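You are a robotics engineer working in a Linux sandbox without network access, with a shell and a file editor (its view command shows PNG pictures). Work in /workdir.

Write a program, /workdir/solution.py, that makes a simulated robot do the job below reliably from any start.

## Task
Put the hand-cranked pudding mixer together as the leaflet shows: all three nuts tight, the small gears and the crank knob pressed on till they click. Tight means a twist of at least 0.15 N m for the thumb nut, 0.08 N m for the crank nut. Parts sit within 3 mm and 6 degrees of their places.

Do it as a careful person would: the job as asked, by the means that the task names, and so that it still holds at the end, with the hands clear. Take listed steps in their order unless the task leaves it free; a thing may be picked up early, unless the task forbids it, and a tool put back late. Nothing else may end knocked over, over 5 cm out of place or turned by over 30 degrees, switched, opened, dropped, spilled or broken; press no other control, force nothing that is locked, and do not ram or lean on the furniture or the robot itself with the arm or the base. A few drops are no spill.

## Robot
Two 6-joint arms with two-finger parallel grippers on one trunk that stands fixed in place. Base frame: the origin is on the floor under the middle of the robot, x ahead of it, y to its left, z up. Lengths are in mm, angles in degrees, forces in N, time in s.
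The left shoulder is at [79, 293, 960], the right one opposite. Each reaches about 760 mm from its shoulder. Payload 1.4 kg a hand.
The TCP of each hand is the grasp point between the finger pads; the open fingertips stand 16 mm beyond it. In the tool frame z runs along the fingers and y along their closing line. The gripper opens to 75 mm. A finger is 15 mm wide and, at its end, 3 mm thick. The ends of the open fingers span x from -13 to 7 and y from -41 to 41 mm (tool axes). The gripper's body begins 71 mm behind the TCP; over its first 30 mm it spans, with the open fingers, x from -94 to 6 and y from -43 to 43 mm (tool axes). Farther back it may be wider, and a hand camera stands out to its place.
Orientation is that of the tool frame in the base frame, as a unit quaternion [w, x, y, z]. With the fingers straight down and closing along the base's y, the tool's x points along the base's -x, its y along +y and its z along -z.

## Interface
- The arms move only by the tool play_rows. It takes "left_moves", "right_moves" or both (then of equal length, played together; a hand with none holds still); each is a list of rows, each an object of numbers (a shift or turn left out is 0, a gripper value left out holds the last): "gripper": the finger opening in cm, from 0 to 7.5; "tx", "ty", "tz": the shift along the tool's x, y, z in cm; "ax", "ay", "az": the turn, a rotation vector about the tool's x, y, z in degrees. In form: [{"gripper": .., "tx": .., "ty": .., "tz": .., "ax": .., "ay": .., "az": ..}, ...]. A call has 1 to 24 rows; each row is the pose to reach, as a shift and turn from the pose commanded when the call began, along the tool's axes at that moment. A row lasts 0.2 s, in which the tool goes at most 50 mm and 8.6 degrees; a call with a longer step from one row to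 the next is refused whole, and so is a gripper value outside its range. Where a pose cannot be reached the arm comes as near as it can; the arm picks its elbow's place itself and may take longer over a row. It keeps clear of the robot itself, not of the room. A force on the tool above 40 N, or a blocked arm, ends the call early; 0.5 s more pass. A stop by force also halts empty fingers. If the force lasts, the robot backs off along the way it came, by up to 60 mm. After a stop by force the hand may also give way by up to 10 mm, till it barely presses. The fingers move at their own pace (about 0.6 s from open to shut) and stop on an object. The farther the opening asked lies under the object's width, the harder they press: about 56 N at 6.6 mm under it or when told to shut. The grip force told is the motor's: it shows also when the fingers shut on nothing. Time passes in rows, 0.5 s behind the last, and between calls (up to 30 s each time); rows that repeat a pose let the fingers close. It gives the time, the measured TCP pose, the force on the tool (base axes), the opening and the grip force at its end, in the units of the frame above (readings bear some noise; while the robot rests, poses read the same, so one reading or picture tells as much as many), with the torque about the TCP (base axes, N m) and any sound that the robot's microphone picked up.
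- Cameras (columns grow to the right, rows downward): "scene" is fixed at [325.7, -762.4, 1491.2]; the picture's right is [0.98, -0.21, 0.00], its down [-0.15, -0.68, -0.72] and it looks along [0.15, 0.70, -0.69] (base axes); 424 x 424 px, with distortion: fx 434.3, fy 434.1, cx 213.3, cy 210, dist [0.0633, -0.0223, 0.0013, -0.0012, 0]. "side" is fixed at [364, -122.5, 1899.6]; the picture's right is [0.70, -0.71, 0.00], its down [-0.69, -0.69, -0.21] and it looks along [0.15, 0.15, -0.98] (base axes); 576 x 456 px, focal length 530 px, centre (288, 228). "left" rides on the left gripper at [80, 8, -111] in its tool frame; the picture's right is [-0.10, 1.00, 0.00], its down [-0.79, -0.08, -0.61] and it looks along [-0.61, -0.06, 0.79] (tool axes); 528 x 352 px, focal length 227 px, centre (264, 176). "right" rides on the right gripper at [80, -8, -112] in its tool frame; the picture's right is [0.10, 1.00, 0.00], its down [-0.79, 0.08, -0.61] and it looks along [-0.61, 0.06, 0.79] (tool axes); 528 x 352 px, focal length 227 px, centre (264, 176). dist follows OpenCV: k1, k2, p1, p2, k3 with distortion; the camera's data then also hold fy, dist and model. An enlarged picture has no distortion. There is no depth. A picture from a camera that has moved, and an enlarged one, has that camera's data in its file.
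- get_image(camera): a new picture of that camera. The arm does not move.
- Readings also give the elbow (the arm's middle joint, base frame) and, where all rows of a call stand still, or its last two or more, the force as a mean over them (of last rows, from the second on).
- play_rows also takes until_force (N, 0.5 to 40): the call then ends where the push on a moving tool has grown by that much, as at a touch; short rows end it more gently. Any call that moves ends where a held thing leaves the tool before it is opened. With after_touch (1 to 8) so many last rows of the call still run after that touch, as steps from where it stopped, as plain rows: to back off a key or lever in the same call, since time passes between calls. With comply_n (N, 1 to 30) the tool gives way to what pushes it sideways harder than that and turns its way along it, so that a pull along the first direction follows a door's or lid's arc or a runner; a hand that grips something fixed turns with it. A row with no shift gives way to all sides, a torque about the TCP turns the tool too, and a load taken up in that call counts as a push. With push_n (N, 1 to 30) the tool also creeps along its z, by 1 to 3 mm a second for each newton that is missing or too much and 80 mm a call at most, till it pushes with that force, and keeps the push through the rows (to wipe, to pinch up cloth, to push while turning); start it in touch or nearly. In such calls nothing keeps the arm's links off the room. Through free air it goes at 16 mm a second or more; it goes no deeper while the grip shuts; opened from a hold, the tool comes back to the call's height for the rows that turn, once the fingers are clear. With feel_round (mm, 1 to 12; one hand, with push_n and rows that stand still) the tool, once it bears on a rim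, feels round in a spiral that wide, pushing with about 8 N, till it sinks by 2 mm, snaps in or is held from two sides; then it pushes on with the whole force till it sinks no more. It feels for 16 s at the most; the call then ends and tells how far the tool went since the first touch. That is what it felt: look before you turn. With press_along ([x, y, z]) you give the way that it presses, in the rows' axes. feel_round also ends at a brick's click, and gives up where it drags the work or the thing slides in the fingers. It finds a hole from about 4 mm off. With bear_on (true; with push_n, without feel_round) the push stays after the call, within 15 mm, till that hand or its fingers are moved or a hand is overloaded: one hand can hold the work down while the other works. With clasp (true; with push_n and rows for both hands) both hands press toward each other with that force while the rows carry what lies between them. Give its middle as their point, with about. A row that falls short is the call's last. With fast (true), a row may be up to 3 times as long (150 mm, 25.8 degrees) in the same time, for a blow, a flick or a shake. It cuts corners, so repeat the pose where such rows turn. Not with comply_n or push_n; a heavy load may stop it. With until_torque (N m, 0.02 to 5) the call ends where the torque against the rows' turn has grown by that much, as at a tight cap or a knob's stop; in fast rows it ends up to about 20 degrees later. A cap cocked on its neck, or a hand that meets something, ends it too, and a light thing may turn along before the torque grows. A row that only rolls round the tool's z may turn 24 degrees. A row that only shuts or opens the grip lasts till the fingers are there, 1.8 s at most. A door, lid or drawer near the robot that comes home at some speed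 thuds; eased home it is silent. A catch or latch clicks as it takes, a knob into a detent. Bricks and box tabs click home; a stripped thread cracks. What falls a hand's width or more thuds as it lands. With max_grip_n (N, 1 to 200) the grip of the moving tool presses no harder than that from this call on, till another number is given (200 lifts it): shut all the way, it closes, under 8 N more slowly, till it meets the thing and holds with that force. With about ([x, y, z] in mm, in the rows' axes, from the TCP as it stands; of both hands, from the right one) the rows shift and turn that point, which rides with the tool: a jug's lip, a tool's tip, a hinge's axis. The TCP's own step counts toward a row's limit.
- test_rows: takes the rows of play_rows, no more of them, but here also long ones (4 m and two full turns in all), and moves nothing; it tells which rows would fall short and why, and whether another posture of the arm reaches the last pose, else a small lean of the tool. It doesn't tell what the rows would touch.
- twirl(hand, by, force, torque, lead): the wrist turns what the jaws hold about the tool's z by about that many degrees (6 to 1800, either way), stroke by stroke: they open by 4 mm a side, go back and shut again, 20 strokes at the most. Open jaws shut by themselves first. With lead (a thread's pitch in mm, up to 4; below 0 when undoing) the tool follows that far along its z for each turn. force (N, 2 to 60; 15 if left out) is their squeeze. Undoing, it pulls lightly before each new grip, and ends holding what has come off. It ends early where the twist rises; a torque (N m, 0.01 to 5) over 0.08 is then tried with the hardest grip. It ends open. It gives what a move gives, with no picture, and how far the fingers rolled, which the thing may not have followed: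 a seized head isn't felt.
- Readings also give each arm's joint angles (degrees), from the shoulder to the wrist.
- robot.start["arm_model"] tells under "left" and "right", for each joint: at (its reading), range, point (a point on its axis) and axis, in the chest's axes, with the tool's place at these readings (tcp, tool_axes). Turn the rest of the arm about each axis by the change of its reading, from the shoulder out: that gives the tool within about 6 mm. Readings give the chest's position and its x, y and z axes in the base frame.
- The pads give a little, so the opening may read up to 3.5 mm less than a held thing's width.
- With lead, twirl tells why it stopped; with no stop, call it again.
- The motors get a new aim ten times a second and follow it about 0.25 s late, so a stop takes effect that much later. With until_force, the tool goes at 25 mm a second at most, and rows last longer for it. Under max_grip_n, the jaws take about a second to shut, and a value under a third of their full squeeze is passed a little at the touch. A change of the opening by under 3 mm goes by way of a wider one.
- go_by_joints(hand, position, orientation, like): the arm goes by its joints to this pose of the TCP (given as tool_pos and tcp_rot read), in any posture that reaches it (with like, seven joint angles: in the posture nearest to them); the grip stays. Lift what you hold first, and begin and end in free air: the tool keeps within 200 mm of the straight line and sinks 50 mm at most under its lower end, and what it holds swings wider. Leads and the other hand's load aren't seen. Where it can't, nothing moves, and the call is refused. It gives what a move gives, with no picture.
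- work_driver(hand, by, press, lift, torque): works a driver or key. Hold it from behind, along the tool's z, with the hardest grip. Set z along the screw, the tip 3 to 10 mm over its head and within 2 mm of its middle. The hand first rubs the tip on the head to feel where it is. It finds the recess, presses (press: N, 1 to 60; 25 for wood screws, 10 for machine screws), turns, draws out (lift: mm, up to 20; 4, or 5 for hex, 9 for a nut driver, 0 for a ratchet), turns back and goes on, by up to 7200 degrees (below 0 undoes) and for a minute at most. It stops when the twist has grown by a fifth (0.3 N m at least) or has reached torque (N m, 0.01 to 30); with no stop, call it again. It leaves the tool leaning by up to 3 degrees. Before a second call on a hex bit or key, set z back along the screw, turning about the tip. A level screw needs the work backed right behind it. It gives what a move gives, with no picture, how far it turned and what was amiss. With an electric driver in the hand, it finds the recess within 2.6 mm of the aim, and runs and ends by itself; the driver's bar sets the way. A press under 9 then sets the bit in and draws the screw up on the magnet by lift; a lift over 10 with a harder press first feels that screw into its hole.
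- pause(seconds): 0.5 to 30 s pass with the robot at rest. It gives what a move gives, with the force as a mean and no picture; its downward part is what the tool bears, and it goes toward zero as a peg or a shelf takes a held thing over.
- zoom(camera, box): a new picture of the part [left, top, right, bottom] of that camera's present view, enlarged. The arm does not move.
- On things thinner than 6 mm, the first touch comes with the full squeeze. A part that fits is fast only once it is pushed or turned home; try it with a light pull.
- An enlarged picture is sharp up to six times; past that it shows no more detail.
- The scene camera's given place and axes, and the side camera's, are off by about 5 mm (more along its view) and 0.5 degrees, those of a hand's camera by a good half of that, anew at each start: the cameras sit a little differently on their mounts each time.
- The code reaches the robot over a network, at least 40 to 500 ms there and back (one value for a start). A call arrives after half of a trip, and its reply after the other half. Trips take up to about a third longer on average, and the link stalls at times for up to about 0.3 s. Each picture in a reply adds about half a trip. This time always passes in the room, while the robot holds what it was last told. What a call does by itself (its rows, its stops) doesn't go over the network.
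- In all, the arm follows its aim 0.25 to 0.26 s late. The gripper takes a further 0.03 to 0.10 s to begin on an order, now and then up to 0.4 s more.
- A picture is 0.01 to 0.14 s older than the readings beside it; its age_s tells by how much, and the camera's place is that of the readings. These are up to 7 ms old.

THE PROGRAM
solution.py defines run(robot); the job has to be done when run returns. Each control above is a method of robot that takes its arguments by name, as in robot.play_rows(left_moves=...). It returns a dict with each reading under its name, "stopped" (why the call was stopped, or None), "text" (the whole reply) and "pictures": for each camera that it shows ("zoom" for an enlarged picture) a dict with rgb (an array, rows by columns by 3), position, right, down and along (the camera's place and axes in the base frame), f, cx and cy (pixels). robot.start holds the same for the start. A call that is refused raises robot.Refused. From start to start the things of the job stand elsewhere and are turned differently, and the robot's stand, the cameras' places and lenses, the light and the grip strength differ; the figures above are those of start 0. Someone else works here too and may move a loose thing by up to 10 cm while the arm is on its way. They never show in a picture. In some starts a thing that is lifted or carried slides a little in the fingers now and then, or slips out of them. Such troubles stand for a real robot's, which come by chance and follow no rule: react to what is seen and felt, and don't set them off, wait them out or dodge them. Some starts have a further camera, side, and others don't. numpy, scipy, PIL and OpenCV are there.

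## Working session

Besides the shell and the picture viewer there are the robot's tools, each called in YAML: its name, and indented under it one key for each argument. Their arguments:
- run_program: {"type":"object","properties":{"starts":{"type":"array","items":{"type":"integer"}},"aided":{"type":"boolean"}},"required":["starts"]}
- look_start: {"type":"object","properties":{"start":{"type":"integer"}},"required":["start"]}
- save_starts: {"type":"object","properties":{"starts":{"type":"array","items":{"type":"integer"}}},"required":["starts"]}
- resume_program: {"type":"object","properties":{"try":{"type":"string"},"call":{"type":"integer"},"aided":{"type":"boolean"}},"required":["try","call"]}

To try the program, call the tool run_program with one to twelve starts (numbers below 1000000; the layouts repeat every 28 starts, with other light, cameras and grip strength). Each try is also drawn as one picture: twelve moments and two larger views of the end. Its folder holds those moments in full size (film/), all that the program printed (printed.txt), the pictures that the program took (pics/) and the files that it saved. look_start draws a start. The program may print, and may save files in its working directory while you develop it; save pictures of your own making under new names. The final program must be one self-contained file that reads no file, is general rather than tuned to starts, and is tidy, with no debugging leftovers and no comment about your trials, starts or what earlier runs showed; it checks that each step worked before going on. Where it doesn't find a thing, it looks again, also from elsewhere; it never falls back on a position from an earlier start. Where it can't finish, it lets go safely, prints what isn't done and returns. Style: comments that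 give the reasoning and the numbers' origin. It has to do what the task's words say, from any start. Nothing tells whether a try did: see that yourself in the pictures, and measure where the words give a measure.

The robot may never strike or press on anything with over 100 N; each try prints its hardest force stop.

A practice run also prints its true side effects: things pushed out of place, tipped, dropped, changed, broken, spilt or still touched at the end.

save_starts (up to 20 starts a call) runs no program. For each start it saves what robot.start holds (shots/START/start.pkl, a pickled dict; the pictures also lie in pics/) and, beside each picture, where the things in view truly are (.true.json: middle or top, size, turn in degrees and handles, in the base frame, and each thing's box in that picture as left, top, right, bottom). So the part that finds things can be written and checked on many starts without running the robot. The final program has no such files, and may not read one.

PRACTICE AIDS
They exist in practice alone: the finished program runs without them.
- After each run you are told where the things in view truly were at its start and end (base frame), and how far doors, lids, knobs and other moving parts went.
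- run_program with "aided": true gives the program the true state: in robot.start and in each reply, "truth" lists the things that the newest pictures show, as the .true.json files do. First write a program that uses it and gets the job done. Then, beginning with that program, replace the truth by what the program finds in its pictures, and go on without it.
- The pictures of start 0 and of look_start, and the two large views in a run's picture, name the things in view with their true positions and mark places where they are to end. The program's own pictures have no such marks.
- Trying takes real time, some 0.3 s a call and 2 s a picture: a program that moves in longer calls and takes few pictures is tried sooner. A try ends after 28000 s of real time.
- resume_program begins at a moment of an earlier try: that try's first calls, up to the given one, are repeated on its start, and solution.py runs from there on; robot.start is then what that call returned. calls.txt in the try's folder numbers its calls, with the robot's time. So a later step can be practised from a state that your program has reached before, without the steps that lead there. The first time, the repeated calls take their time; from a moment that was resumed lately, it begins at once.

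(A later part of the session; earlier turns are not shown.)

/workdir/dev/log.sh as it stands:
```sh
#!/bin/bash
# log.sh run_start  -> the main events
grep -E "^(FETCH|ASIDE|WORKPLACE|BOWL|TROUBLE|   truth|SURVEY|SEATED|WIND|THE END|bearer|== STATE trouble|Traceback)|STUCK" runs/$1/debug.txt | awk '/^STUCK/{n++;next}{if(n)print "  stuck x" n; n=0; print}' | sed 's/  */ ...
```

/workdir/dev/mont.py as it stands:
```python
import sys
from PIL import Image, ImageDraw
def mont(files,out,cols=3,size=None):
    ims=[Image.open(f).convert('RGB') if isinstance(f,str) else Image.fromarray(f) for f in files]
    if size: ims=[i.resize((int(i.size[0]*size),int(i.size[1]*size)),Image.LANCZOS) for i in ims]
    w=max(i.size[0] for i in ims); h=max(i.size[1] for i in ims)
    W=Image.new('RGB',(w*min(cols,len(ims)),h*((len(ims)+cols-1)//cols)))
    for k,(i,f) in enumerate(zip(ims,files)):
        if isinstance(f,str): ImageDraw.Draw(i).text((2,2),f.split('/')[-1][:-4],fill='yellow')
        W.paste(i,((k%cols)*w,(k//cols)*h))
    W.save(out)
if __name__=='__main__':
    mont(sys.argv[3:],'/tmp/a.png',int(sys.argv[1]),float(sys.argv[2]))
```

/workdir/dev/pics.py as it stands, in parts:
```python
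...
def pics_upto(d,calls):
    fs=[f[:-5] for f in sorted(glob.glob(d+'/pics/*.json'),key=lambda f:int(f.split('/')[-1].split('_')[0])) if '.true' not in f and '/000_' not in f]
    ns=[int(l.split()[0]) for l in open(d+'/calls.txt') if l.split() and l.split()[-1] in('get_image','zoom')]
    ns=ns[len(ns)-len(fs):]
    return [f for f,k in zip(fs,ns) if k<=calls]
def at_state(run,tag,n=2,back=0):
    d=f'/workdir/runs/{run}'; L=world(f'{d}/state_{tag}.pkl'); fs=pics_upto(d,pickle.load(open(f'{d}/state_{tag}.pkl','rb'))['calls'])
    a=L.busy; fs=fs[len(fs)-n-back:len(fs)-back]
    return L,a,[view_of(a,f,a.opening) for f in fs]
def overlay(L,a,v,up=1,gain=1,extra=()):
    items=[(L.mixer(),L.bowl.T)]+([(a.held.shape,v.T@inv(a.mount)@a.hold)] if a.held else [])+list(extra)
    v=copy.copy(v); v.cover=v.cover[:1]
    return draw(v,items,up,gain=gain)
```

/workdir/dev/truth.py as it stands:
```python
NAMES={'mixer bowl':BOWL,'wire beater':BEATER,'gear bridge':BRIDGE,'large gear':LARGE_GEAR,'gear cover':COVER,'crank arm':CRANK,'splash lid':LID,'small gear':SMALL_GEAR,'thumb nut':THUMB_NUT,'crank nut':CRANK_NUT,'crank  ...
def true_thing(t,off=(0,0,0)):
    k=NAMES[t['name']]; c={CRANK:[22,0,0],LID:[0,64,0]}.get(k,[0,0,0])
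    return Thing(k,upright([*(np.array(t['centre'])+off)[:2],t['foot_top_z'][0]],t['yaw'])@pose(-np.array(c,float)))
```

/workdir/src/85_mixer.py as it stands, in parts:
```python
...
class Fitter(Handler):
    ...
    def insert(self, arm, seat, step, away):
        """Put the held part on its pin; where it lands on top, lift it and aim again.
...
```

```bash
cd /workdir; for s in 13 14 6; do echo == $s; dev/log.sh 036_start$s 260 | head -16; done; grep -A14 "^rim" runs/036_start13/debug.txt | cut -c1-200
```

```text
== 13
SURVEY off: ['tray (15, -90)'] missing []
WORKPLACE 2.7 [598. 12. 720.] [388. -33. 720.] 87 ['large gear', 'small gear']
ASIDE small gear [384. -85. 720.] right 0 0 0.6 [420. -260. 724.] -29
ASIDE large gear [425. -13. 720.] right 0 0 1.0 [420. -340. 724.] -91
BOWL [2.95 -3.35 0.92 -0.07 -0.05 -2.]
FETCH beater [645. -368. 724.] right 30 2.5
TROUBLE the bowl is not where it was
== STATE trouble1 call 178 t 1254
 truth: mixer bowl [336.0, 51.0, 56.0] y-94.0 t0; wire beater [624.0, -183.0, 776.0] y81.0 t0; wire beater [376.0, -4.0, 869.0] y84.0 t0
TROUBLE the beater did not stay where it was put down
== STATE trouble2 call 188 t 1316
 truth: mixer bowl [336.0, 51.0, 56.0] y-94.0 t0; wire beater [624.0, -183.0, 776.0] y81.0 t0; wire beater [625.0, -372.0, 776.0] y39.0 t0
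TROUBLE the bowl is not to be found
== STATE trouble3 call 199 t 1334
 truth: mixer bowl [336.0, 51.0, 56.0] y-94.0 t0; wire beater [624.0, -183.0, 776.0] y81.0 t0; wire beater [625.0, -372.0, 776.0] y39.0 t0
TROUBLE the bowl is not to be found
== 14
SURVEY off: ['tray (290, -90)', 'beater (5, 0)', 'bridge (434, -76)'] missing []
WORKPLACE 35.7 [612. 153. 720.] [612. 258. 720.] 149 []
BOWL [3.84 -10.15 -0.91 -0.01 -0.01 1.49]
FETCH beater [581. -19. 724.] left 30 2.5
SEATED beater 0.81 [-1.1 -0.49 -0.52 -0.22 0.31 0.06] true [-0.2 -0.3 0.] y179 t0
ASIDE beater [648. -215. 720.] right 56 0 6.3 [360. 340. 720.] 67
FETCH beater [361. 341. 721.] left 30 2.6
SEATED beater 0.78 [-1.35 -0.34 -0.71 -0.19 0.35 -0.42] true [0.2 0.4 0.] y0 t0
TROUBLE no hand can take the bridge
== STATE trouble1 call 287 t 1540
 truth: mixer bowl [614.0, 247.0, 776.0] y-30.0 t0
TROUBLE there is no place within reach for the bowl
== STATE trouble2 call 292 t 1550
 truth: mixer bowl [614.0, 247.0, 776.0] y-30.0 t0
TROUBLE there is no place within reach for the bowl
== STATE trouble3 call 297 t 1561
== 6
SURVEY off: ['large gear (1, 15)'] missing []
WORKPLACE 3.5 [603. 5. 720.] [408. 50. 720.] 59 ['small gear', 'large gear']
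ASIDE large gear [397. -34. 720.] left 0 0 2.2 [520. 220. 724.] 5
ASIDE small gear [448. 102. 720.] left 0 0 6.5 [600. 220. 724.] 68
BOWL [8.77 1.71 -0.59 0.23 -0.15 0.5]
FETCH beater [429. -141. 720.] right 0 0.4
SEATED beater 0.76 [0.03 -0.7 -1.02 -0.18 0.12 -0.49] true [-0.4 0.6 0.] y179 t0
TROUBLE no hand can take the beater
== STATE trouble1 call 266 t 1498
 truth: mixer bowl [420.0, 51.0, 776.0] y-121.0 t0
TROUBLE there is no place within reach for the bowl
== STATE trouble2 call 272 t 1510
 truth: mixer bowl [420.0, 51.0, 776.0] y-121.0 t0
TROUBLE there is no place within reach for the bowl
== STATE trouble3 call 277 t 1515
 truth: mixer bowl [420.0, 51.0, 776.0] y-121.0 t0
rim 3.0 [ 0.18  0.16 -1.72  0.16 -0.13  0.22]
slid 3.0 [ 3.7 -2.4  0.3] [ 2.71 -3.07  0.08 -0.51 -0.1  -0.57]
mixer 0.73 [ 0.24 -0.28  0.84 -0.07 -0.05 -1.43] 720.2 True
BOWL [ 2.95 -3.35  0.92 -0.07 -0.05 -2.  ]
FETCH beater [ 645. -368.  724.] right 30 2.5
look beater 0.76 [ 4.22 -2.03 -0.61  0.08  0.03 -0.27]
down [-0.72 -0.68 -1.81 -0.04 -0.03 -0.05]
look beater 0.82 [-0.37 -1.12  0.02 -0.05 -0.32 -0.04]
down [ 0.42  0.15 -1.09 -0.15 -0.14 -0.09]
shut [ 0.33 -0.06 -1.09 -0.23 -0.13  0.13] 6.3 52.7
held 0.8 [-0.13 -0.29  0.02  0.12 -0.01 -0.2 ] 6.3
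   >> 175 play_rows heard: thud, thud
held 0.77 [-0.31  0.08  0.1   0.08 -0.24  0.38] 6.3
mixer 0.05 [-3.26 -0.01  1.39  0.08 -0.19 -1.17] 721.5 True
TROUBLE the bowl is not where it was
```

View /workdir/runs/036_start13/film.png

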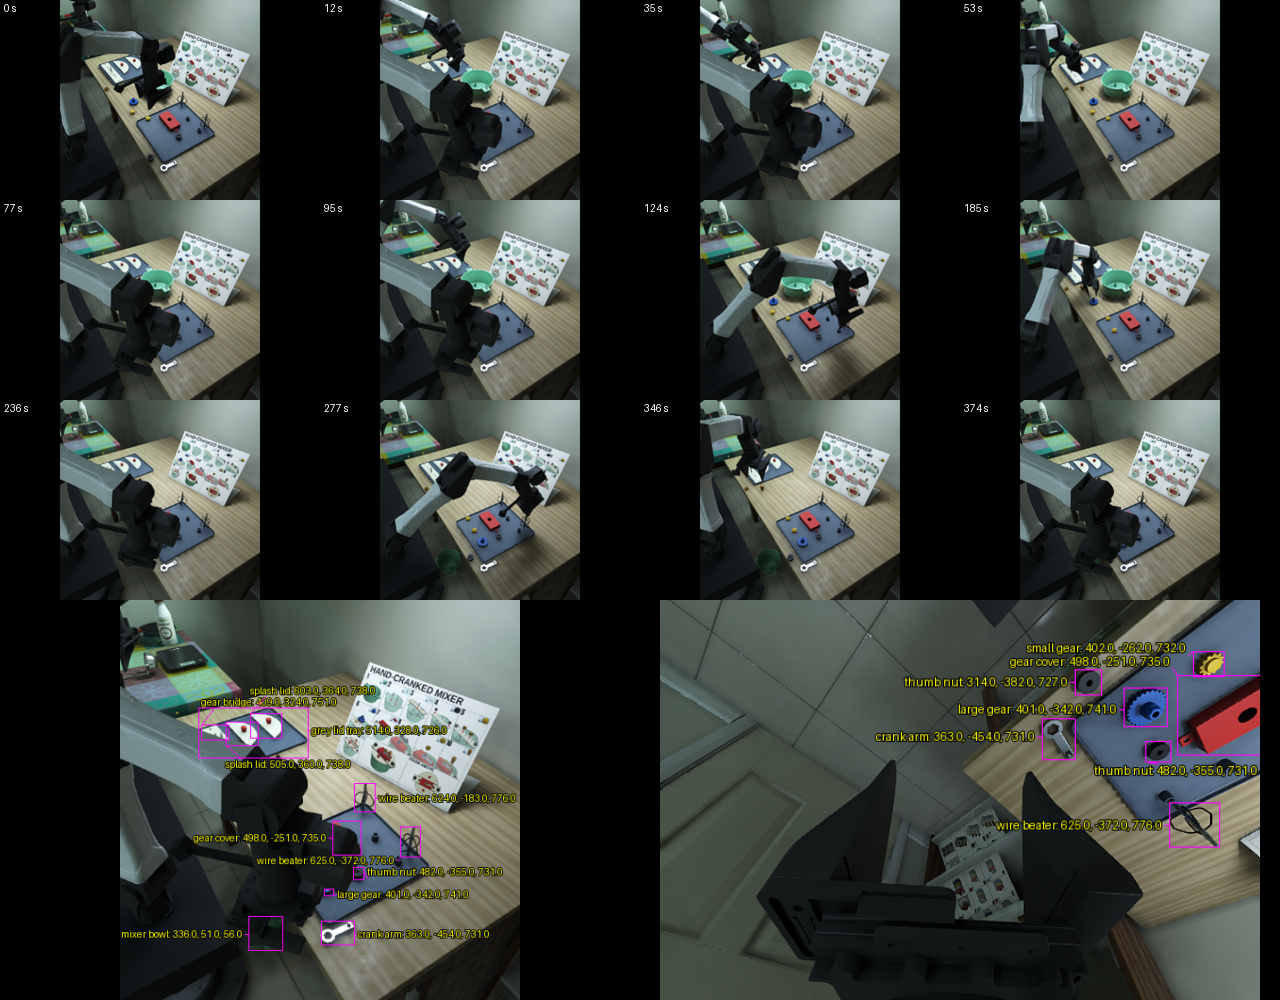

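```bash
cd /workdir; sed -n 160,180p runs/036_start13/calls.txt | tr '\n' ';'; ls runs/036_start13 runs/036_start13/film; ls runs/036_start13/pics | tail -150 | head -60 | tr '\n' ' '; grep -h "heard" runs/03[3-6]*/debug.txt | sed 's/.*heard/heard/' | cut -c1-60 | sort | uniq -c
```

```text
160 231.3 s play_rows;161 236.2 s play_rows;162 240.3 s play_rows;163 240.4 s get_image;164 244.8 s play_rows;165 246.2 s play_rows;166 246.2 s zoom;167 247.7 s play_rows;168 249.2 s play_rows;169 249.2 s zoom;170 250.1 s play_rows;171 251.4 s play_rows;172 252.4 s play_rows;173 252.4 s zoom;174 257.5 s play_rows;175 258.9 s play_rows;176 260.3 s play_rows;177 260.3 s get_image;178 260.4 s zoom;179 261.8 s pause;180 262.8 s play_rows;runs/036_start13:
calls.txt
debug.txt
film
film.png
pics
printed.txt
solution.py
state_surveyed.pkl
state_trouble1.pkl
state_trouble2.pkl
state_trouble3.pkl
state_trouble4.pkl
state_trouble5.pkl
state_trouble6.pkl
state_trouble7.pkl
state_trouble8.pkl

runs/036_start13/film:
00_0s.png
01_12s.png
02_35s.png
03_53s.png
04_77s.png
05_95s.png
06_124s.png
07_185s.png
08_236s.png
09_277s.png
10_346s.png
11_374s.png
080_zoom.json 080_zoom.png 083_zoom.json 083_zoom.png 084_zoom.json 084_zoom.png 086_zoom.json 086_zoom.png 087_zoom.json 087_zoom.png 089_zoom.json 089_zoom.png 090_zoom.json 090_zoom.png 093_zoom.json 093_zoom.png 094_zoom.json 094_zoom.png 098_zoom.json 098_zoom.png 099_zoom.json 099_zoom.png 101_zoom.json 101_zoom.png 102_zoom.json 102_zoom.png 104_zoom.json 104_zoom.png 105_zoom.json 105_zoom.png 108_zoom.json 108_zoom.png 109_zoom.json 109_zoom.png 111_zoom.json 111_zoom.png 112_zoom.json 112_zoom.png 114_zoom.json 114_zoom.png 115_zoom.json 115_zoom.png 118_zoom.json 118_zoom.png 119_zoom.json 119_zoom.png 121_zoom.json 121_zoom.png 122_zoom.json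 122_zoom.png 124_zoom.json 124_zoom.png 125_zoom.json 125_zoom.png 128_zoom.json 128_zoom.png 129_zoom.json 129_zoom.png 131_zoom.json 131_zoom.png      18 heard: snap
      1 heard: thud, thud
```

```bash
cd /workdir; ls runs/036_start13/pics/*.png | sed 's/.*\///' | awk -F_ '$1>=150 && $1<=200' | tr '\n' ' '; python3 - <<'EOF'
import sys; sys.path.insert(0,'/workdir/dev')
from mont import mont
import glob
d='/workdir/runs/036_start13/'
fs=sorted(glob.glob(d+'pics/*_right.png'))
print(fs[-14:])
EOF
```

```text
153_zoom.png 157_zoom.png 160_zoom.png 164_zoom.png 172_zoom.png 178_left.png 190_right.png 193_zoom.png 197_zoom.png ['/workdir/runs/036_start13/pics/251_right.png', '/workdir/runs/036_start13/pics/253_right.png', '/workdir/runs/036_start13/pics/259_right.png', '/workdir/runs/036_start13/pics/261_right.png', '/workdir/runs/036_start13/pics/263_right.png', '/workdir/runs/036_start13/pics/265_right.png', '/workdir/runs/036_start13/pics/270_right.png', '/workdir/runs/036_start13/pics/273_right.png', '/workdir/runs/036_start13/pics/275_right.png', '/workdir/runs/036_start13/pics/277_right.png', '/workdir/runs/036_start13/pics/282_right.png', '/workdir/runs/036_start13/pics/284_right.png', '/workdir/runs/036_start13/pics/286_right.png', '/workdir/runs/036_start13/pics/289_right.png']
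```

```bash
cd /workdir; python3 - <<'EOF'
exec(open('/workdir/dev/pics.py').read())
from mont import mont
d='/workdir/runs/036_start13'
fs=pics_upto(d,178)[-7:]
print([f.split('/')[-1] for f in fs])
mont([d+'/film/08_236s.png',d+'/film/09_277s.png',fs[1]+'.png',fs[-2]+'.png'],'/tmp/a.png',2,1.2)
EOF
```

```text
['178_left', '190_right', '193_zoom', '197_zoom', '201_zoom', '205_right', '206_zoom']
```

View /tmp/a.png

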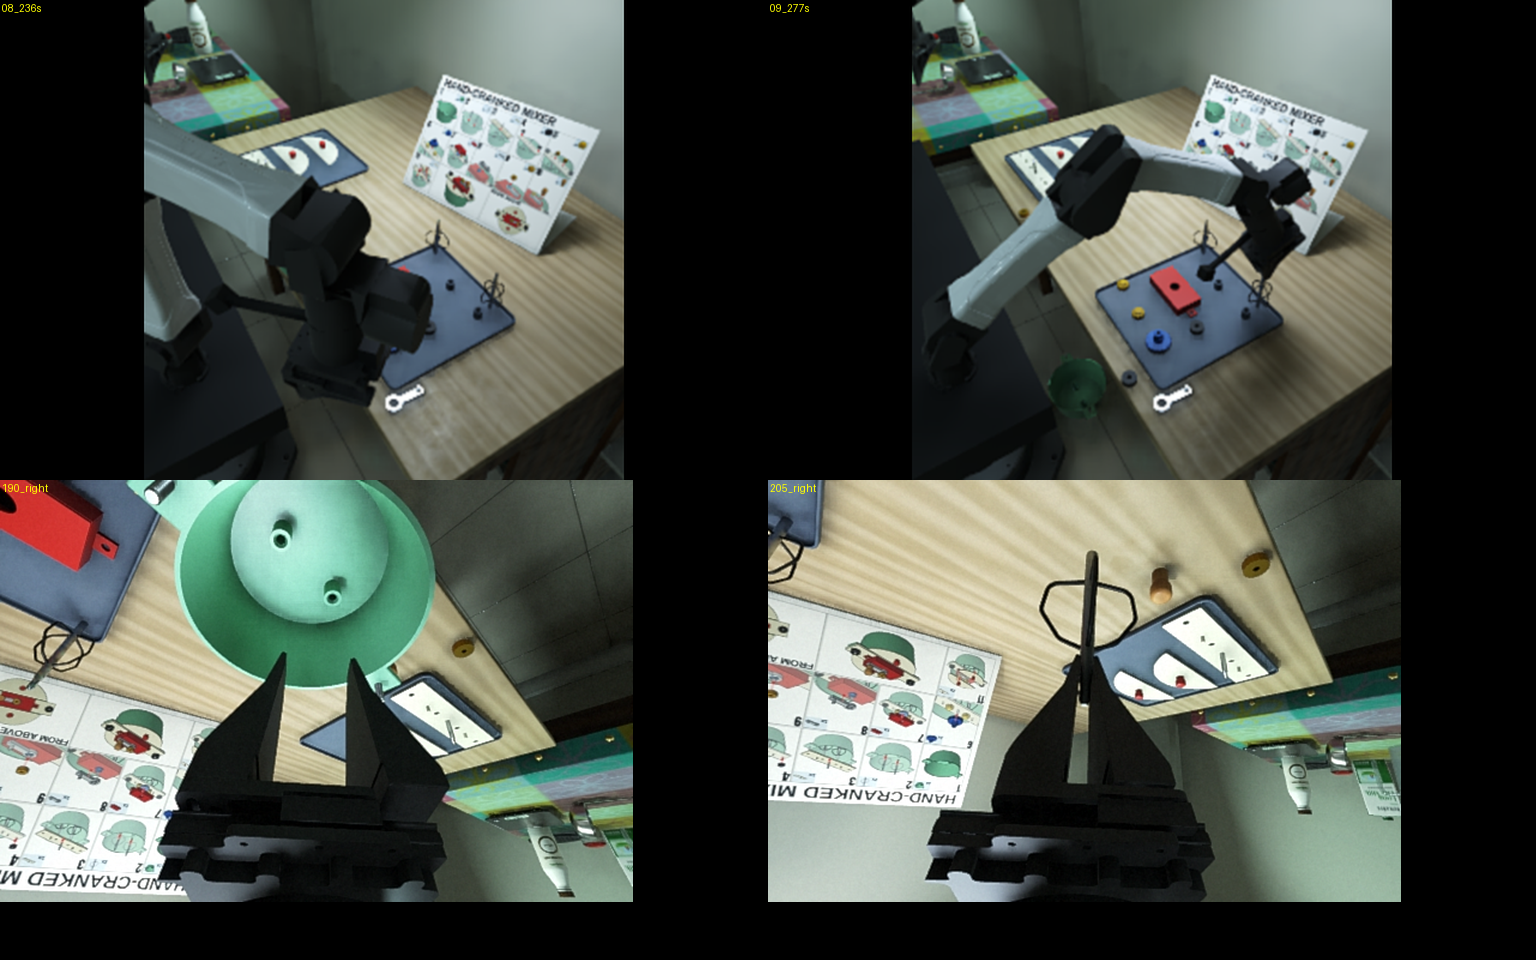

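```bash
cd /workdir; for s in 036_start9 036_start12 036_start3 036_start1 035_start10; do echo == $s; grep -B4 -A3 "TROUBLE the bowl is not where" runs/$s/debug.txt | grep -vE "^== STATE|^--" | sed 's/  */ /g' | cut -c1-170 | head -30; done
```

```text
== 036_start9
look thumb nut 0.75 [ 0.24 -0.97 1.65 -0.56 -0.7 1.7 ]
 height 10.8 [ 0.1 -0.1 5.5] y165 t0
 stroke 219 False 26.6 [-0.09, 0.12, 0.02] 
mixer 0.52 [-1.02 0.99 -1.22 0.39 0.57 -0.48] 713.6 True
TROUBLE the bowl is not where it was
 truth: mixer bowl [446.0, 81.0, 776.0] y-111.0 t0
mixer 0.52 [ 4.15 -7.05 3.33 -2.19 -2.93 -0.07] 718.1 True
WIND left 0 220
mixer 0.55 [-5.85 7.67 -5.28 2.55 3.69 -0.39] 712.8 True
TROUBLE the bowl is not where it was
 truth: mixer bowl [446.0, 81.0, 776.0] y-111.0 t0
mixer 0.55 [-0.28 2.29 2.11 0.83 0.15 0.34] 720.2 True
look thumb nut 0.82 [ 0.04 -0.93 1.22 -0.02 -0.14 2.36]
 height 9.4 [ 0.2 0.6 -0.5] y90 t0
 stroke 2 True 27.0 [0.09, 0.07, -0.06] nd): the torque grew by the amount 
mixer 0.42 [ 0.19 -5.26 3.69 -1.78 2.02 2.37] 715.8 True
TROUBLE the bowl is not where it was
 truth: mixer bowl [447.0, 81.0, 776.0] y-112.0 t0
mixer 0.5 [ 7.5 -8.91 4.64 -2.47 -2.51 2.49] 716.7 True
WIND left 0 220
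mixer 0.48 [-4.71 6.27 -5.4 1.72 3.04 -0.12] 711.3 True
TROUBLE the bowl is not where it was
 truth: mixer bowl [447.0, 81.0, 776.0] y-112.0 t0
mixer 0.44 [ 0.53 -0.55 -0.38 -0.41 -0.06 0.24] 716.3 True
== 036_start12
look thumb nut 0.71 [ 0.35 -0. -0.1 0.13 0.12 11.63]
 height -0.1 [-0.6 1.6 -0.5] y-128 t0
 stroke 14 True 26.4 [0.11, 0.3, 0.13] and): the torque grew by the amount
mixer 0.23 [-4.05 -2.58 3.41 -0.19 2.86 1.88] 723.7 True
TROUBLE the bowl is not where it was
 truth: mixer bowl [401.0, 45.0, 776.0] y-101.0 t0
mixer 0.22 [-6.92 -3.75 0.22 -0.29 2.27 -1.17] 720.5 True
== 036_start3
look thumb nut 0.76 [-0.17 -0.74 0.61 -0.29 0.51 -0.21]
 height 7.2 [-0.3 0.1 -0.5] y59 t0
 stroke 6 True 26.7 [0.09, 0.05, -0.1] nd): the torque grew by the amount 
mixer 0.4 [-0.6 -3.79 3.17 -0.97 1.45 1.53] 721.1 True
TROUBLE the bowl is not where it was
 truth: mixer bowl [439.0, 47.0, 776.0] y-108.0 t0
mixer 0.5 [ 3.61 2.9 2.87 1.42 -0.7 2.11] 720.9 True
 at [34.16 -6.83 11.47 12.2 27.29 1. ] F [-1.4 -0.2 21.4] true [16.8 -2.1 23. ] y8 t12
STUCK 4 [-1.25 0. ] [34.16 -6.83]
held 0.39 [-0.31 -0.01 0.5 0.16 -0.33 -0.61] 25.2
mixer 0.26 [-1.93 1.54 2.67 1.12 0.03 -0. ] 718.2 True
TROUBLE the bowl is not where it was
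 truth: mixer bowl [427.0, 51.0, 780.0] y-103.0 t3; crank arm [416.0, 18.0, 869.0] y-95.0 t15
held 0.4 [-0.05 -0. 0.12 0.1 -0.32 -0.32] 25.2
== 036_start1
mixer 0.43 [ 5.57 -1.83 -0.38 -0.8 -2.29 0.49] 718.5 True
align [-1.71 0.07 1.96 0.61 1.86 -0.74] [-1.31 -0.32 -0.41 0.1 0.22 0.31]
held 0.73 [-0.03 -0.19 0.62 0.03 0.11 -0.38] 18.2
mixer 0.37 [-2.75 1.03 0.59 0.35 1.19 -0.56] 719.1 True
TROUBLE the bowl is not where it was
 truth: mixer bowl [420.0, 53.0, 776.0] y87.0 t0; splash lid [482.0, 47.0, 818.0] y-94.0 t0; splash lid [356.0, 53.0, 818.0] y88.0 t1
held 0.74 [ 0.14 0.2 -0.6 0.19 0.36 0.31] 18.2
== 035_start10
shut [ 0.4 0.74 0.37 -0.03 -0.29 0.11] 18.5 55.9
held 0.6 [-0.79 -0.09 -0.28 0.43 -0.14 0.06] 18.5
held 0.68 [0.07 0.06 0.02 0. 0.14 0.22] 18.5
mixer 0.27 [-6.14 3.64 3.91 0.26 1.13 2.7 ] 725.8 True
TROUBLE the bowl is not where it was
 truth: mixer bowl [397.0, 84.0, 782.0] y-110.0 t5; gear bridge [406.0, 78.0, 848.0] y-110.0 t18; large gear [391.0, 89.0, 886.0] y10.0 t1
put [ 2.4 -0.78 -0.17 -0.4 -0.34 -0.01] [-3.5 1.6 2.8]
mixer 0.77 [ 0.15 0.82 0.21 0.07 -0. 0.36] 719.8 True
 at [-1.04 -1.36 37.12 0.09 0.24 -0.2 ] F [1.4 0.5 0.6] true [ 0. 0. 37.] y-1 t0
held 0.71 [ 0.05 0.01 -0.09 0.13 0.12 0.08] 18.2
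mixer 0.21 [-4.36 3.2 2.44 1.45 2.53 -1.21] 722.2 True
TROUBLE the bowl is not where it was
 truth: mixer bowl [398.0, 85.0, 783.0] y-110.0 t6; gear bridge [405.0, 81.0, 844.0] y-110.0 t6; large gear [407.0, 80.0, 877.0] y10.0 t4
put [-0.85 -0.2 -2.32 -0.13 0.2 -0.05] [-6.7 4.1 9.7]
```

```bash
cd /workdir; dev/log.sh 036_start1 150 | grep -v "== STATE" | sed -n 1,60p | cut -c1-150 | grep -vE "SEATED" ; grep -E "^ON|HOOK|WIGGLE|ASKEW" runs/036_start{1,3,9,12}/debug.txt | sed 's/runs.036_start//; s/.debug.txt//' | tr '\n' ';'
```

```text
SURVEY off: [] missing []
WORKPLACE 1.7 [585. 85. 720.] [405. 55. 720.] 91 ['cover']
ASIDE cover [417. 121. 720.] left 38 0 10.5 [440. -180. 724.] 135
TROUBLE the left arm was stopped on its way: stopped in row 8 (left hand): the held thing left the tool; the commanded pose is now the measured one
 truth: mixer bowl [583.0, 82.0, 776.0] y90.0 t0; gear cover [439.0, 118.0, 731.0] y-61.0 t0
SURVEY off: [] missing []
WORKPLACE 1.7 [584. 84. 720.] [404. 54. 720.] 90 ['cover']
ASIDE cover [440. 120. 720.] left 38 0 12.8 [440. -180. 724.] 134
BOWL [11.13 -0.86 0.77 0.06 -0.02 -2.84]
FETCH beater [578. -315. 724.] right 0 1.0
FETCH beater [633. -235. 724.] right 30 2.5
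FETCH bridge [432. 411. 724.] left 0 0.3
FETCH thumb nut [515. -346. 720.] right 0 1.6
 stuck x1
WIND right 0 220
FETCH thumb nut [459. -87. 724.] right 45 4.6
WIND left 0 220
FETCH small gear [322. -232. 720.] right 0 0.6
FETCH small gear [333. -123. 720.] left 0 2.9
 stuck x1
FETCH large gear [698. -166. 720.] right 45 4.4
 stuck x2
FETCH cover [441. -182. 725.] right 20 3.2
 stuck x1
bearer 0.64 [-0.59 -0.11 1.02 0.1 0.26 -3.74]
ASIDE crank arm [423. -348. 720.] right 0 2 10.2 [400. -118. 724.] -89
FETCH crank arm [399. -117. 724.] right 38 3.8
 stuck x4
FETCH crank nut [336. 195. 720.] left 0 1.6
WIND left 0 220
bearer 0.68 [0.39 -0.4 -0.24 0.01 0.49 -1.3]
FETCH crank knob [563. 270. 724.] left 0 0.5
bearer 0.71 [0.25 -1.52 -0.72 0.37 0.02 0.49]
bearer 0.67 [0.99 -0.67 0.18 0. -0.2 9.09]
bearer 0.71 [0.46 -0.74 -0.21 0.13 -0.23 -3.86]
FETCH splash lid [471. 438. 724.] left 0 1.3
FETCH splash lid [568. 421. 724.] left 30 7.8
 stuck x1
TROUBLE the bowl is not where it was
 truth: mixer bowl [420.0, 53.0, 776.0] y87.0 t0; splash lid [482.0, 47.0, 818.0] y-94.0 t0; splash lid [356.0, 53.0, 818.0] y88.0 t1
TROUBLE the left arm was stopped on its way: stopped in row 22 (left hand): the force on the tool passed its limit at 42 N (the readings are from afte
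 truth: mixer bowl [604.0, 425.0, 780.0] y-100.0 t0; splash lid [542.0, 440.0, 822.0] y79.0 t0; splash lid [665.0, 406.0, 824.0] y-98.0 t11
TROUBLE the left arm was stopped on its way: stopped in row 7 (left hand): the force on the tool passed its limit at 49 N (the readings are from after
 truth: mixer bowl [592.0, 426.0, 780.0] y-101.0 t0; splash lid [531.0, 441.0, 822.0] y78.0 t0; splash lid [652.0, 406.0, 822.0] y-98.0 t10
TROUBLE the left arm was stopped on its way: stopped in row 6 (left hand): the force on the tool passed its limit at 54 N (the readings are from after
 truth: mixer bowl [584.0, 426.0, 780.0] y-100.0 t0; splash lid [523.0, 441.0, 822.0] y79.0 t0; splash lid [643.0, 404.0, 823.0] y-99.0 t10
TROUBLE the left arm was stopped on its way: stopped in row 6 (left hand): the force on the tool passed its limit at 49 N (the readings are from after
1:ON beater 0;1:ON beater 0;1:ON bridge 0;1:WIGGLE False;1:ON thumb nut 1;1:ON thumb nut 0;1:ON small gear 0;1:WIGGLE False;1:ON small gear 1;1:ON large gear 2;1:WIGGLE False;1:ON cover 1;1:HOOK 180 38;1:HOOK 120 38;1:HOOK 240 38;1:HOOK 60 38;1:HOOK 300 38;1:ON crank arm 4;1:ON crank nut 0;1:ON crank knob 0;1:ASKEW0 -4.3;1:ASKEW 4.8;1:ASKEW 0.9;1:ON splash lid 0;1:WIGGLE False;3:ON beater 0;3:ON beater 0;3:ON bridge 0;3:WIGGLE False;3:ON thumb nut 1;3:ON thumb nut 0;3:WIGGLE False;3:ON small gear 1;3:WIGGLE False;3:WIGGLE True;3:ON small gear 1;3:WIGGLE False;3:ON large gear 1;3:ON cover 0;3:HOOK 240 20;3:HOOK 60 20;3:HOOK 300 20;3:HOOK 240 20;3:HOOK 180 20;3:HOOK 240 20;3:HOOK 60 20;3:HOOK 60 20;3:HOOK 240 20;3:HOOK 180 20;3:HOOK 240 20;3:HOOK 240 20;3:HOOK 60 20;3:HOOK 300 20;3:HOOK 180 0;3:HOOK 120 0;3:HOOK 240 0;3:HOOK 300 0;3:ON crank arm 3;3:ON crank nut 0;9:ON beater 0;9:ON beater 0;9:ON bridge 0;9:ON thumb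 nut 0;9:ON thumb nut 0;12:WIGGLE False;12:ON beater 1;12:ON beater 0;12:ON bridge 0;12:WIGGLE True;12:ON thumb nut 0;12:ON thumb nut 0;12:ON small gear 0;12:ON small gear 0;12:ON large gear 0;12:WIGGLE True;12:ON cover 0;12:HOOK 180 10;12:HOOK 120 10;12:ON crank arm 1;12:WIGGLE True;12:ON crank nut 0;12:WIGGLE False;12:ON crank knob 1;12:ASKEW0 -2.0;12:ASKEW 9.8;12:ASKEW 0.9;12:ON splash lid 0;12:ON splash lid 0;
```

```bash
cd /workdir; for s in 1 12 3; do echo == $s; grep -E -A3 "HOOK" runs/036_start$s/debug.txt | grep -E "HOOK|  at " | sed 's/  */ /g' | paste - - | cut -c1-150 | head -19; done; echo; grep -B22 -m1 "TROUBLE the bowl is not where" runs/036_start1/debug.txt | sed 's/  */ /g' | cut -c1-120
```

```text
== 1
HOOK 180 38	 at [ 4.75 -1.66 9.94 -1.15 -0.89 0.32] F [-0.8 -2.4 10. ] true [2.8 0.5 9. ] y0 t1
HOOK 120 38	 at [ 2.76 -4.16 9.89 -0.49 -1.57 -0.14] F [-2.1 -2.4 12.5] true [ 1. -2.6 9. ] y-1 t1
HOOK 240 38	 at [ 4.21 0.64 9.69 -0.71 -0.54 0.36] F [-5.3 -3.4 7.6] true [2.8 1.5 9. ] y0 t1
HOOK 60 38	 at [ 1.34 -4.87 9.76 -0. -1.28 -0.29] F [-1.3 -2.6 11.4] true [-2. -3.8 9. ] y-1 t1
HOOK 300 38	 at [ 1.32 -0.6 4.07 -0.78 0.05 0.31] F [-2.7 -3.1 -0.4] true [-1.2 0.3 4. ] y0 t1
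== 12
HOOK 180 10	 at [-0.46 -1.12 8.81 0.55 -1.21 0.17] F [-3.9 -3.2 4.7] true [-0.7 -1.4 10. ] y0 t0
HOOK 120 10	 at [ 1.32 -0.2 4.47 -0.25 -0.89 -0.27] F [ 1.5 1.4 -0.2] true [ 1.3 -1. 5. ] y0 t1
== 3
HOOK 240 20	 at [ 1.39 1.48 12.11 -0.93 0.6 0.31] F [-0.1 -0.5 13.3] true [1.9 2.9 9. ] y1 t2
HOOK 60 20	 at [ 2.25 -1.97 8.41 0.35 -1.37 0.64] F [1.6 0.6 9.8] true [-2.5 -0.5 9. ] y0 t1
HOOK 300 20	 at [ 2.88 -0.83 8.56 -0.5 -0.61 0.64] F [-3.2 -3.4 3.3] true [-0.8 0.9 9. ] y0 t1
HOOK 240 20	 at [-0.22 2.56 11.78 -0.85 1.42 0.09] F [ 1.1 2. 11.3] true [-0.3 3.5 9. ] y1 t2
HOOK 180 20	 at [34.16 -6.83 11.47 12.2 27.29 1. ] F [-1.4 -0.2 21.4] true [16.8 -2.1 23. ] y8 t12
HOOK 240 20	 at [ 1.64 2.36 11.98 -1.17 1.04 0.31] F [-3.8 -3.2 9.3] true [2.1 2.4 9. ] y0 t2
HOOK 60 20	 at [10.64 -3.89 5.65 -5.32 2.47 6.51] F [ 1.9 -1. 11.8] true [ 1.5 -2.3 10. ] y7 t2
HOOK 60 20	 at [ 3.15 -2.63 7.59 -0.1 -1.68 0.11] F [-2.5 -2.7 6.6] true [-2.3 -1.1 9. ] y-1 t1
HOOK 240 20	 at [ 1.35 2.26 10.78 0.27 -0.56 -0.2 ] F [-3.8 -3.7 6.2] true [1.1 2.1 9. ] y0 t1
HOOK 180 20	 at [ 2.76 0.62 10.99 -0.15 -0.61 -0.26] F [ 2.2 0.4 11. ] true [1.6 0.2 9. ] y0 t1
HOOK 240 20	 at [ 0.75 3.15 11.36 -1.2 0.03 0.08] F [-3.5 -3.3 7.8] true [-0.1 3.2 9. ] y1 t1
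HOOK 240 20	 at [ 0.63 1.44 11.7 -1.54 -0.2 -0.1 ] F [ 0.6 0.2 10.8] true [0.2 1.9 9. ] y0 t2
HOOK 60 20	 at [-0.57 -0.49 10.72 1.13 -1.42 -0.48] F [ 1. -1.2 13. ] true [-2.5 0.3 9. ] y0 t2
HOOK 300 20	 at [-0.05 1.3 10.5 0.52 -0.52 -0.39] F [-4.9 -4.2 9.7] true [-0.8 1.7 9. ] y0 t1
HOOK 180 0	 at [ 2.3 -0.49 9.67 0.46 0.42 -0.15] F [-1.9 0.2 6.3] true [0.4 0.1 9. ] y-1 t0
HOOK 120 0	 at [ 1.81 -1.01 9.98 -0.62 -0.76 -0.28] F [ 0.9 -1. 3.9] true [-0.6 -0.1 9. ] y-1 t1
HOOK 240 0	 at [ 1.07 0.09 9.64 0.88 0.28 -0.32] F [-3.6 2.2 4.8] true [-0.8 0.9 9. ] y-1 t0
HOOK 300 0	 at [-0.32 -0.17 5.2 -0.59 0.07 0.01] F [-4.3 1.8 -0.3] true [-2.7 0.5 5. ] y-1 t1

held 0.82 [-0.03 0.29 -0.89 -0.26 0.3 0.26] 18.2
mixer 0.48 [ 4.32 -0.42 -0.76 -1.01 -0.65 0.8 ] 719.2 True
align [-3.91 -2.19 1.36 1.25 0.09 -0.89] [-0.23 0.24 -0.76 0.41 0.19 0.25]
held 0.74 [-0.68 -0.22 0.08 -0.2 0.04 0.57] 18.2
mixer 0.42 [ 0.85 -1.43 -0.84 0.17 -0.26 0.95] 718.4 True
align [-1.54 0.55 0.75 -0.32 -0.27 -1.25] [-0.73 0.47 -0.63 0.47 0.17 0.32]
held 0.73 [ 0.01 0.42 -1.28 0.26 0.46 0.83] 18.2
mixer 0.44 [ 0.33 0.58 0.44 0. -0.16 -0.57] 718.8 True
align [-1.31 -2.75 0.51 0.01 -0.09 -0.19] [-1.58 -0.23 -0.67 0.29 0.18 0.3 ]
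held 0.65 [-1.38 -0.91 2.18 -0.3 -0.84 0.16] 18.2
mixer 0.39 [-2.61 -0.01 -0.21 0.28 0.62 -0.29] 718.6 True
 at [-4.89 1.56 3.33 -0.47 2.26 0.17] F [-0.3 2.5 15.3] true [-2.6 1.7 -0.5] y179 t0
held 0.78 [-0.4 1.29 -2.06 -1.39 0.26 0.14] 18.2
mixer 0.39 [-2.31 0.76 0.29 0.31 1.49 -0.06] 718.9 True
 at [-6.12 -0.85 4.38 -3.19 2.75 0.31] F [ 1. 1.7 13.2] true [-1.6 1.8 -0.5] y179 t0
WIGGLE False
STUCK 0 [0. 0.] [-4.89 1.56]
held 0.74 [ 0.03 0.17 -1.01 -0.03 0.28 0.5 ] 18.2
mixer 0.43 [ 5.57 -1.83 -0.38 -0.8 -2.29 0.49] 718.5 True
align [-1.71 0.07 1.96 0.61 1.86 -0.74] [-1.31 -0.32 -0.41 0.1 0.22 0.31]
held 0.73 [-0.03 -0.19 0.62 0.03 0.11 -0.38] 18.2
mixer 0.37 [-2.75 1.03 0.59 0.35 1.19 -0.56] 719.1 True
TROUBLE the bowl is not where it was
```

```bash
cd /workdir; grep -E "STATE trouble" runs/036_start3/debug.txt | tr '\n' ' '; python3 - <<'EOF'
exec(open('/workdir/dev/pics.py').read())
from mont import mont
L,a,vs=at_state('036_start3','trouble6')
print(a.name,a.grip.tilt,a.grip.handle,a.opening)
ims=[overlay(L,a,v,up=1) for v in vs]
print([v.rgb.shape for v in vs])
L,a,vs=at_state('036_start1','trouble2')
ims+=[overlay(L,a,v,up=1) for v in vs]
ims=[np.array(Image.fromarray(np.array(i)).resize((792,528))) for i in ims]
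mont(ims,'/tmp/a.png',2)
EOF
```

```text
== STATE trouble1 call 182 t 1347 == STATE trouble2 call 643 t 2319 == STATE trouble3 call 947 t 2803 == STATE trouble4 call 958 t 2818 == STATE trouble5 call 982 t 2845 == STATE trouble6 call 1110 t 3067 right 20 0 24.9
[(352, 528, 3), (352, 528, 3)]
```

View /tmp/a.png

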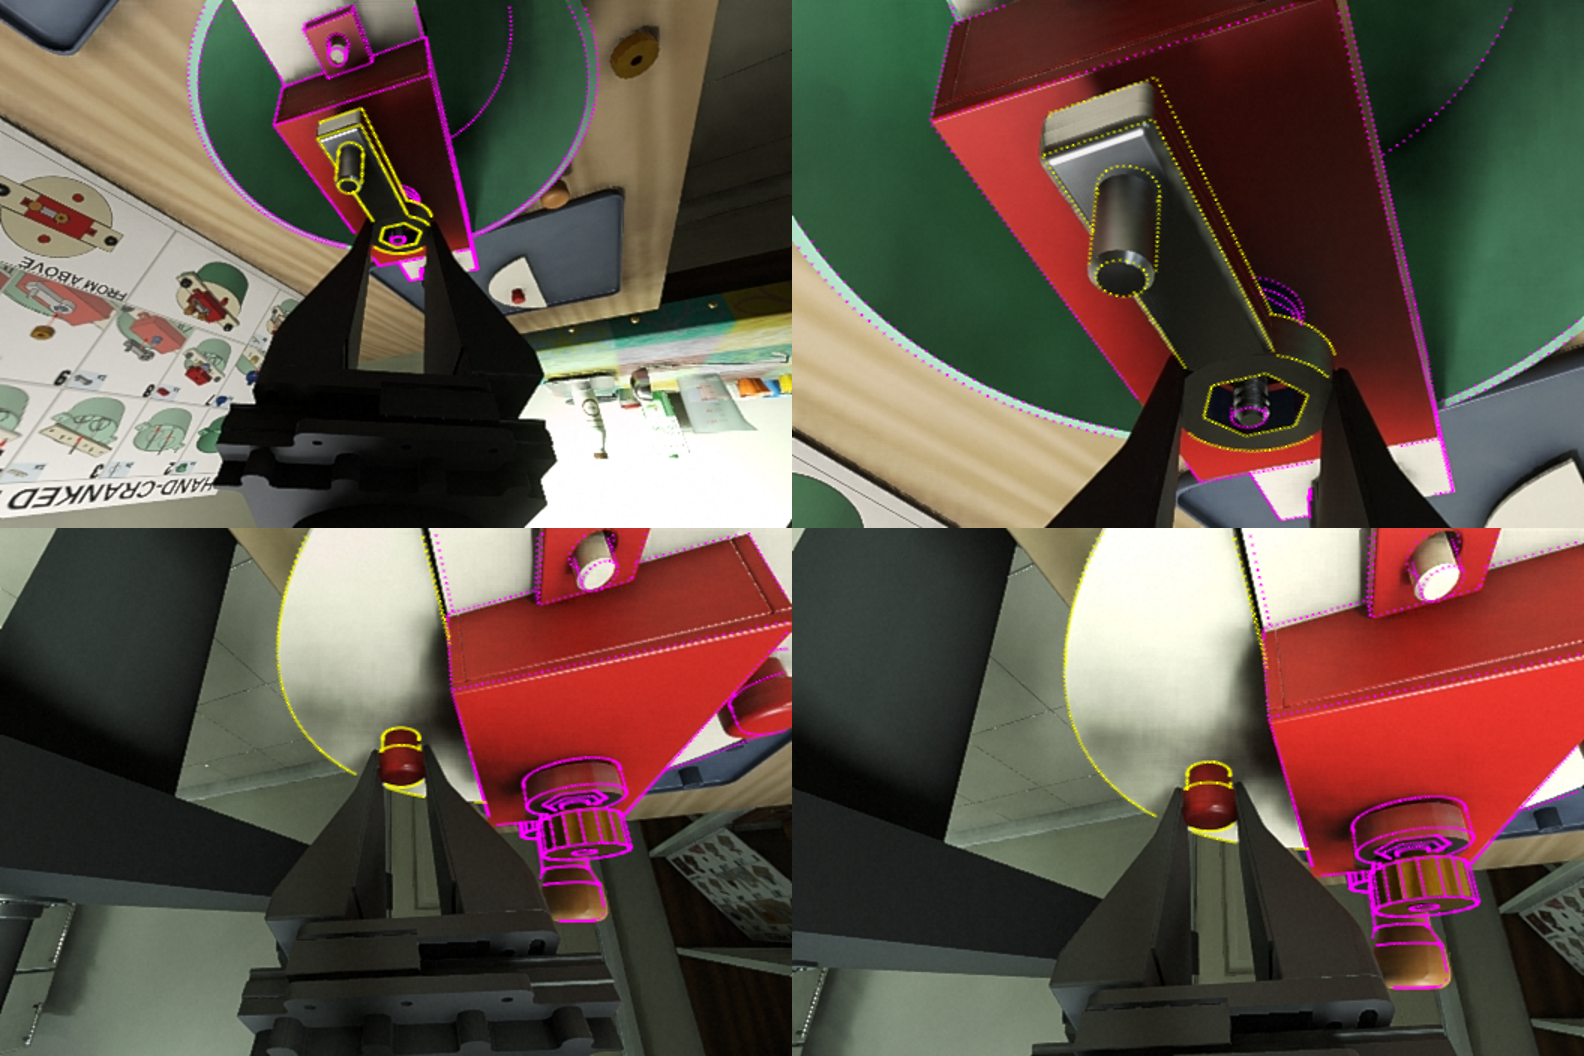

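```bash
cd /workdir; ls; wc -l src/*.py dev/*.py; nproc; free -m
```

```text
dev
pics
runs
shots
solution.py
src
start0
    85 src/10_math.py
   166 src/20_shape.py
    51 src/25_hand.py
   232 src/27_parts.py
   248 src/30_view.py
    79 src/40_kin.py
   252 src/50_arm.py
   130 src/60_room.py
   169 src/65_plan.py
    90 src/68_detect.py
   307 src/70_sight.py
   310 src/80_hands.py
   394 src/85_mixer.py
    20 src/90_run.py
    14 dev/armfit.py
    78 dev/ba.py
    54 dev/base0.py
    10 dev/build.py
    12 dev/collect.py
    11 dev/det.py
    74 dev/dry.py
    16 dev/e1.py
    17 dev/e2.py
    32 dev/e3.py
    14 dev/e4.py
    21 dev/e5.py
    31 dev/e6.py
    31 dev/e7.py
    12 dev/finger0.py
    20 dev/fitpart.py
    20 dev/kin0.py
    25 dev/layouts.py
    20 dev/lib.py
    16 dev/lint.py
    13 dev/mont.py
    12 dev/offline.py
    29 dev/orb.py
    24 dev/pics.py
    33 dev/probe1.py
    18 dev/shapes0.py
    61 dev/shapes1.py
    64 dev/state.py
    28 dev/tap.py
     4 dev/truth.py
    29 dev/x1.py
     6 dev/x2.py
  3382 total
2
               total        used        free      shared  buff/cache   available
Mem:            3984         376        3502          13         337        3608
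Swap:              0           0           0
```

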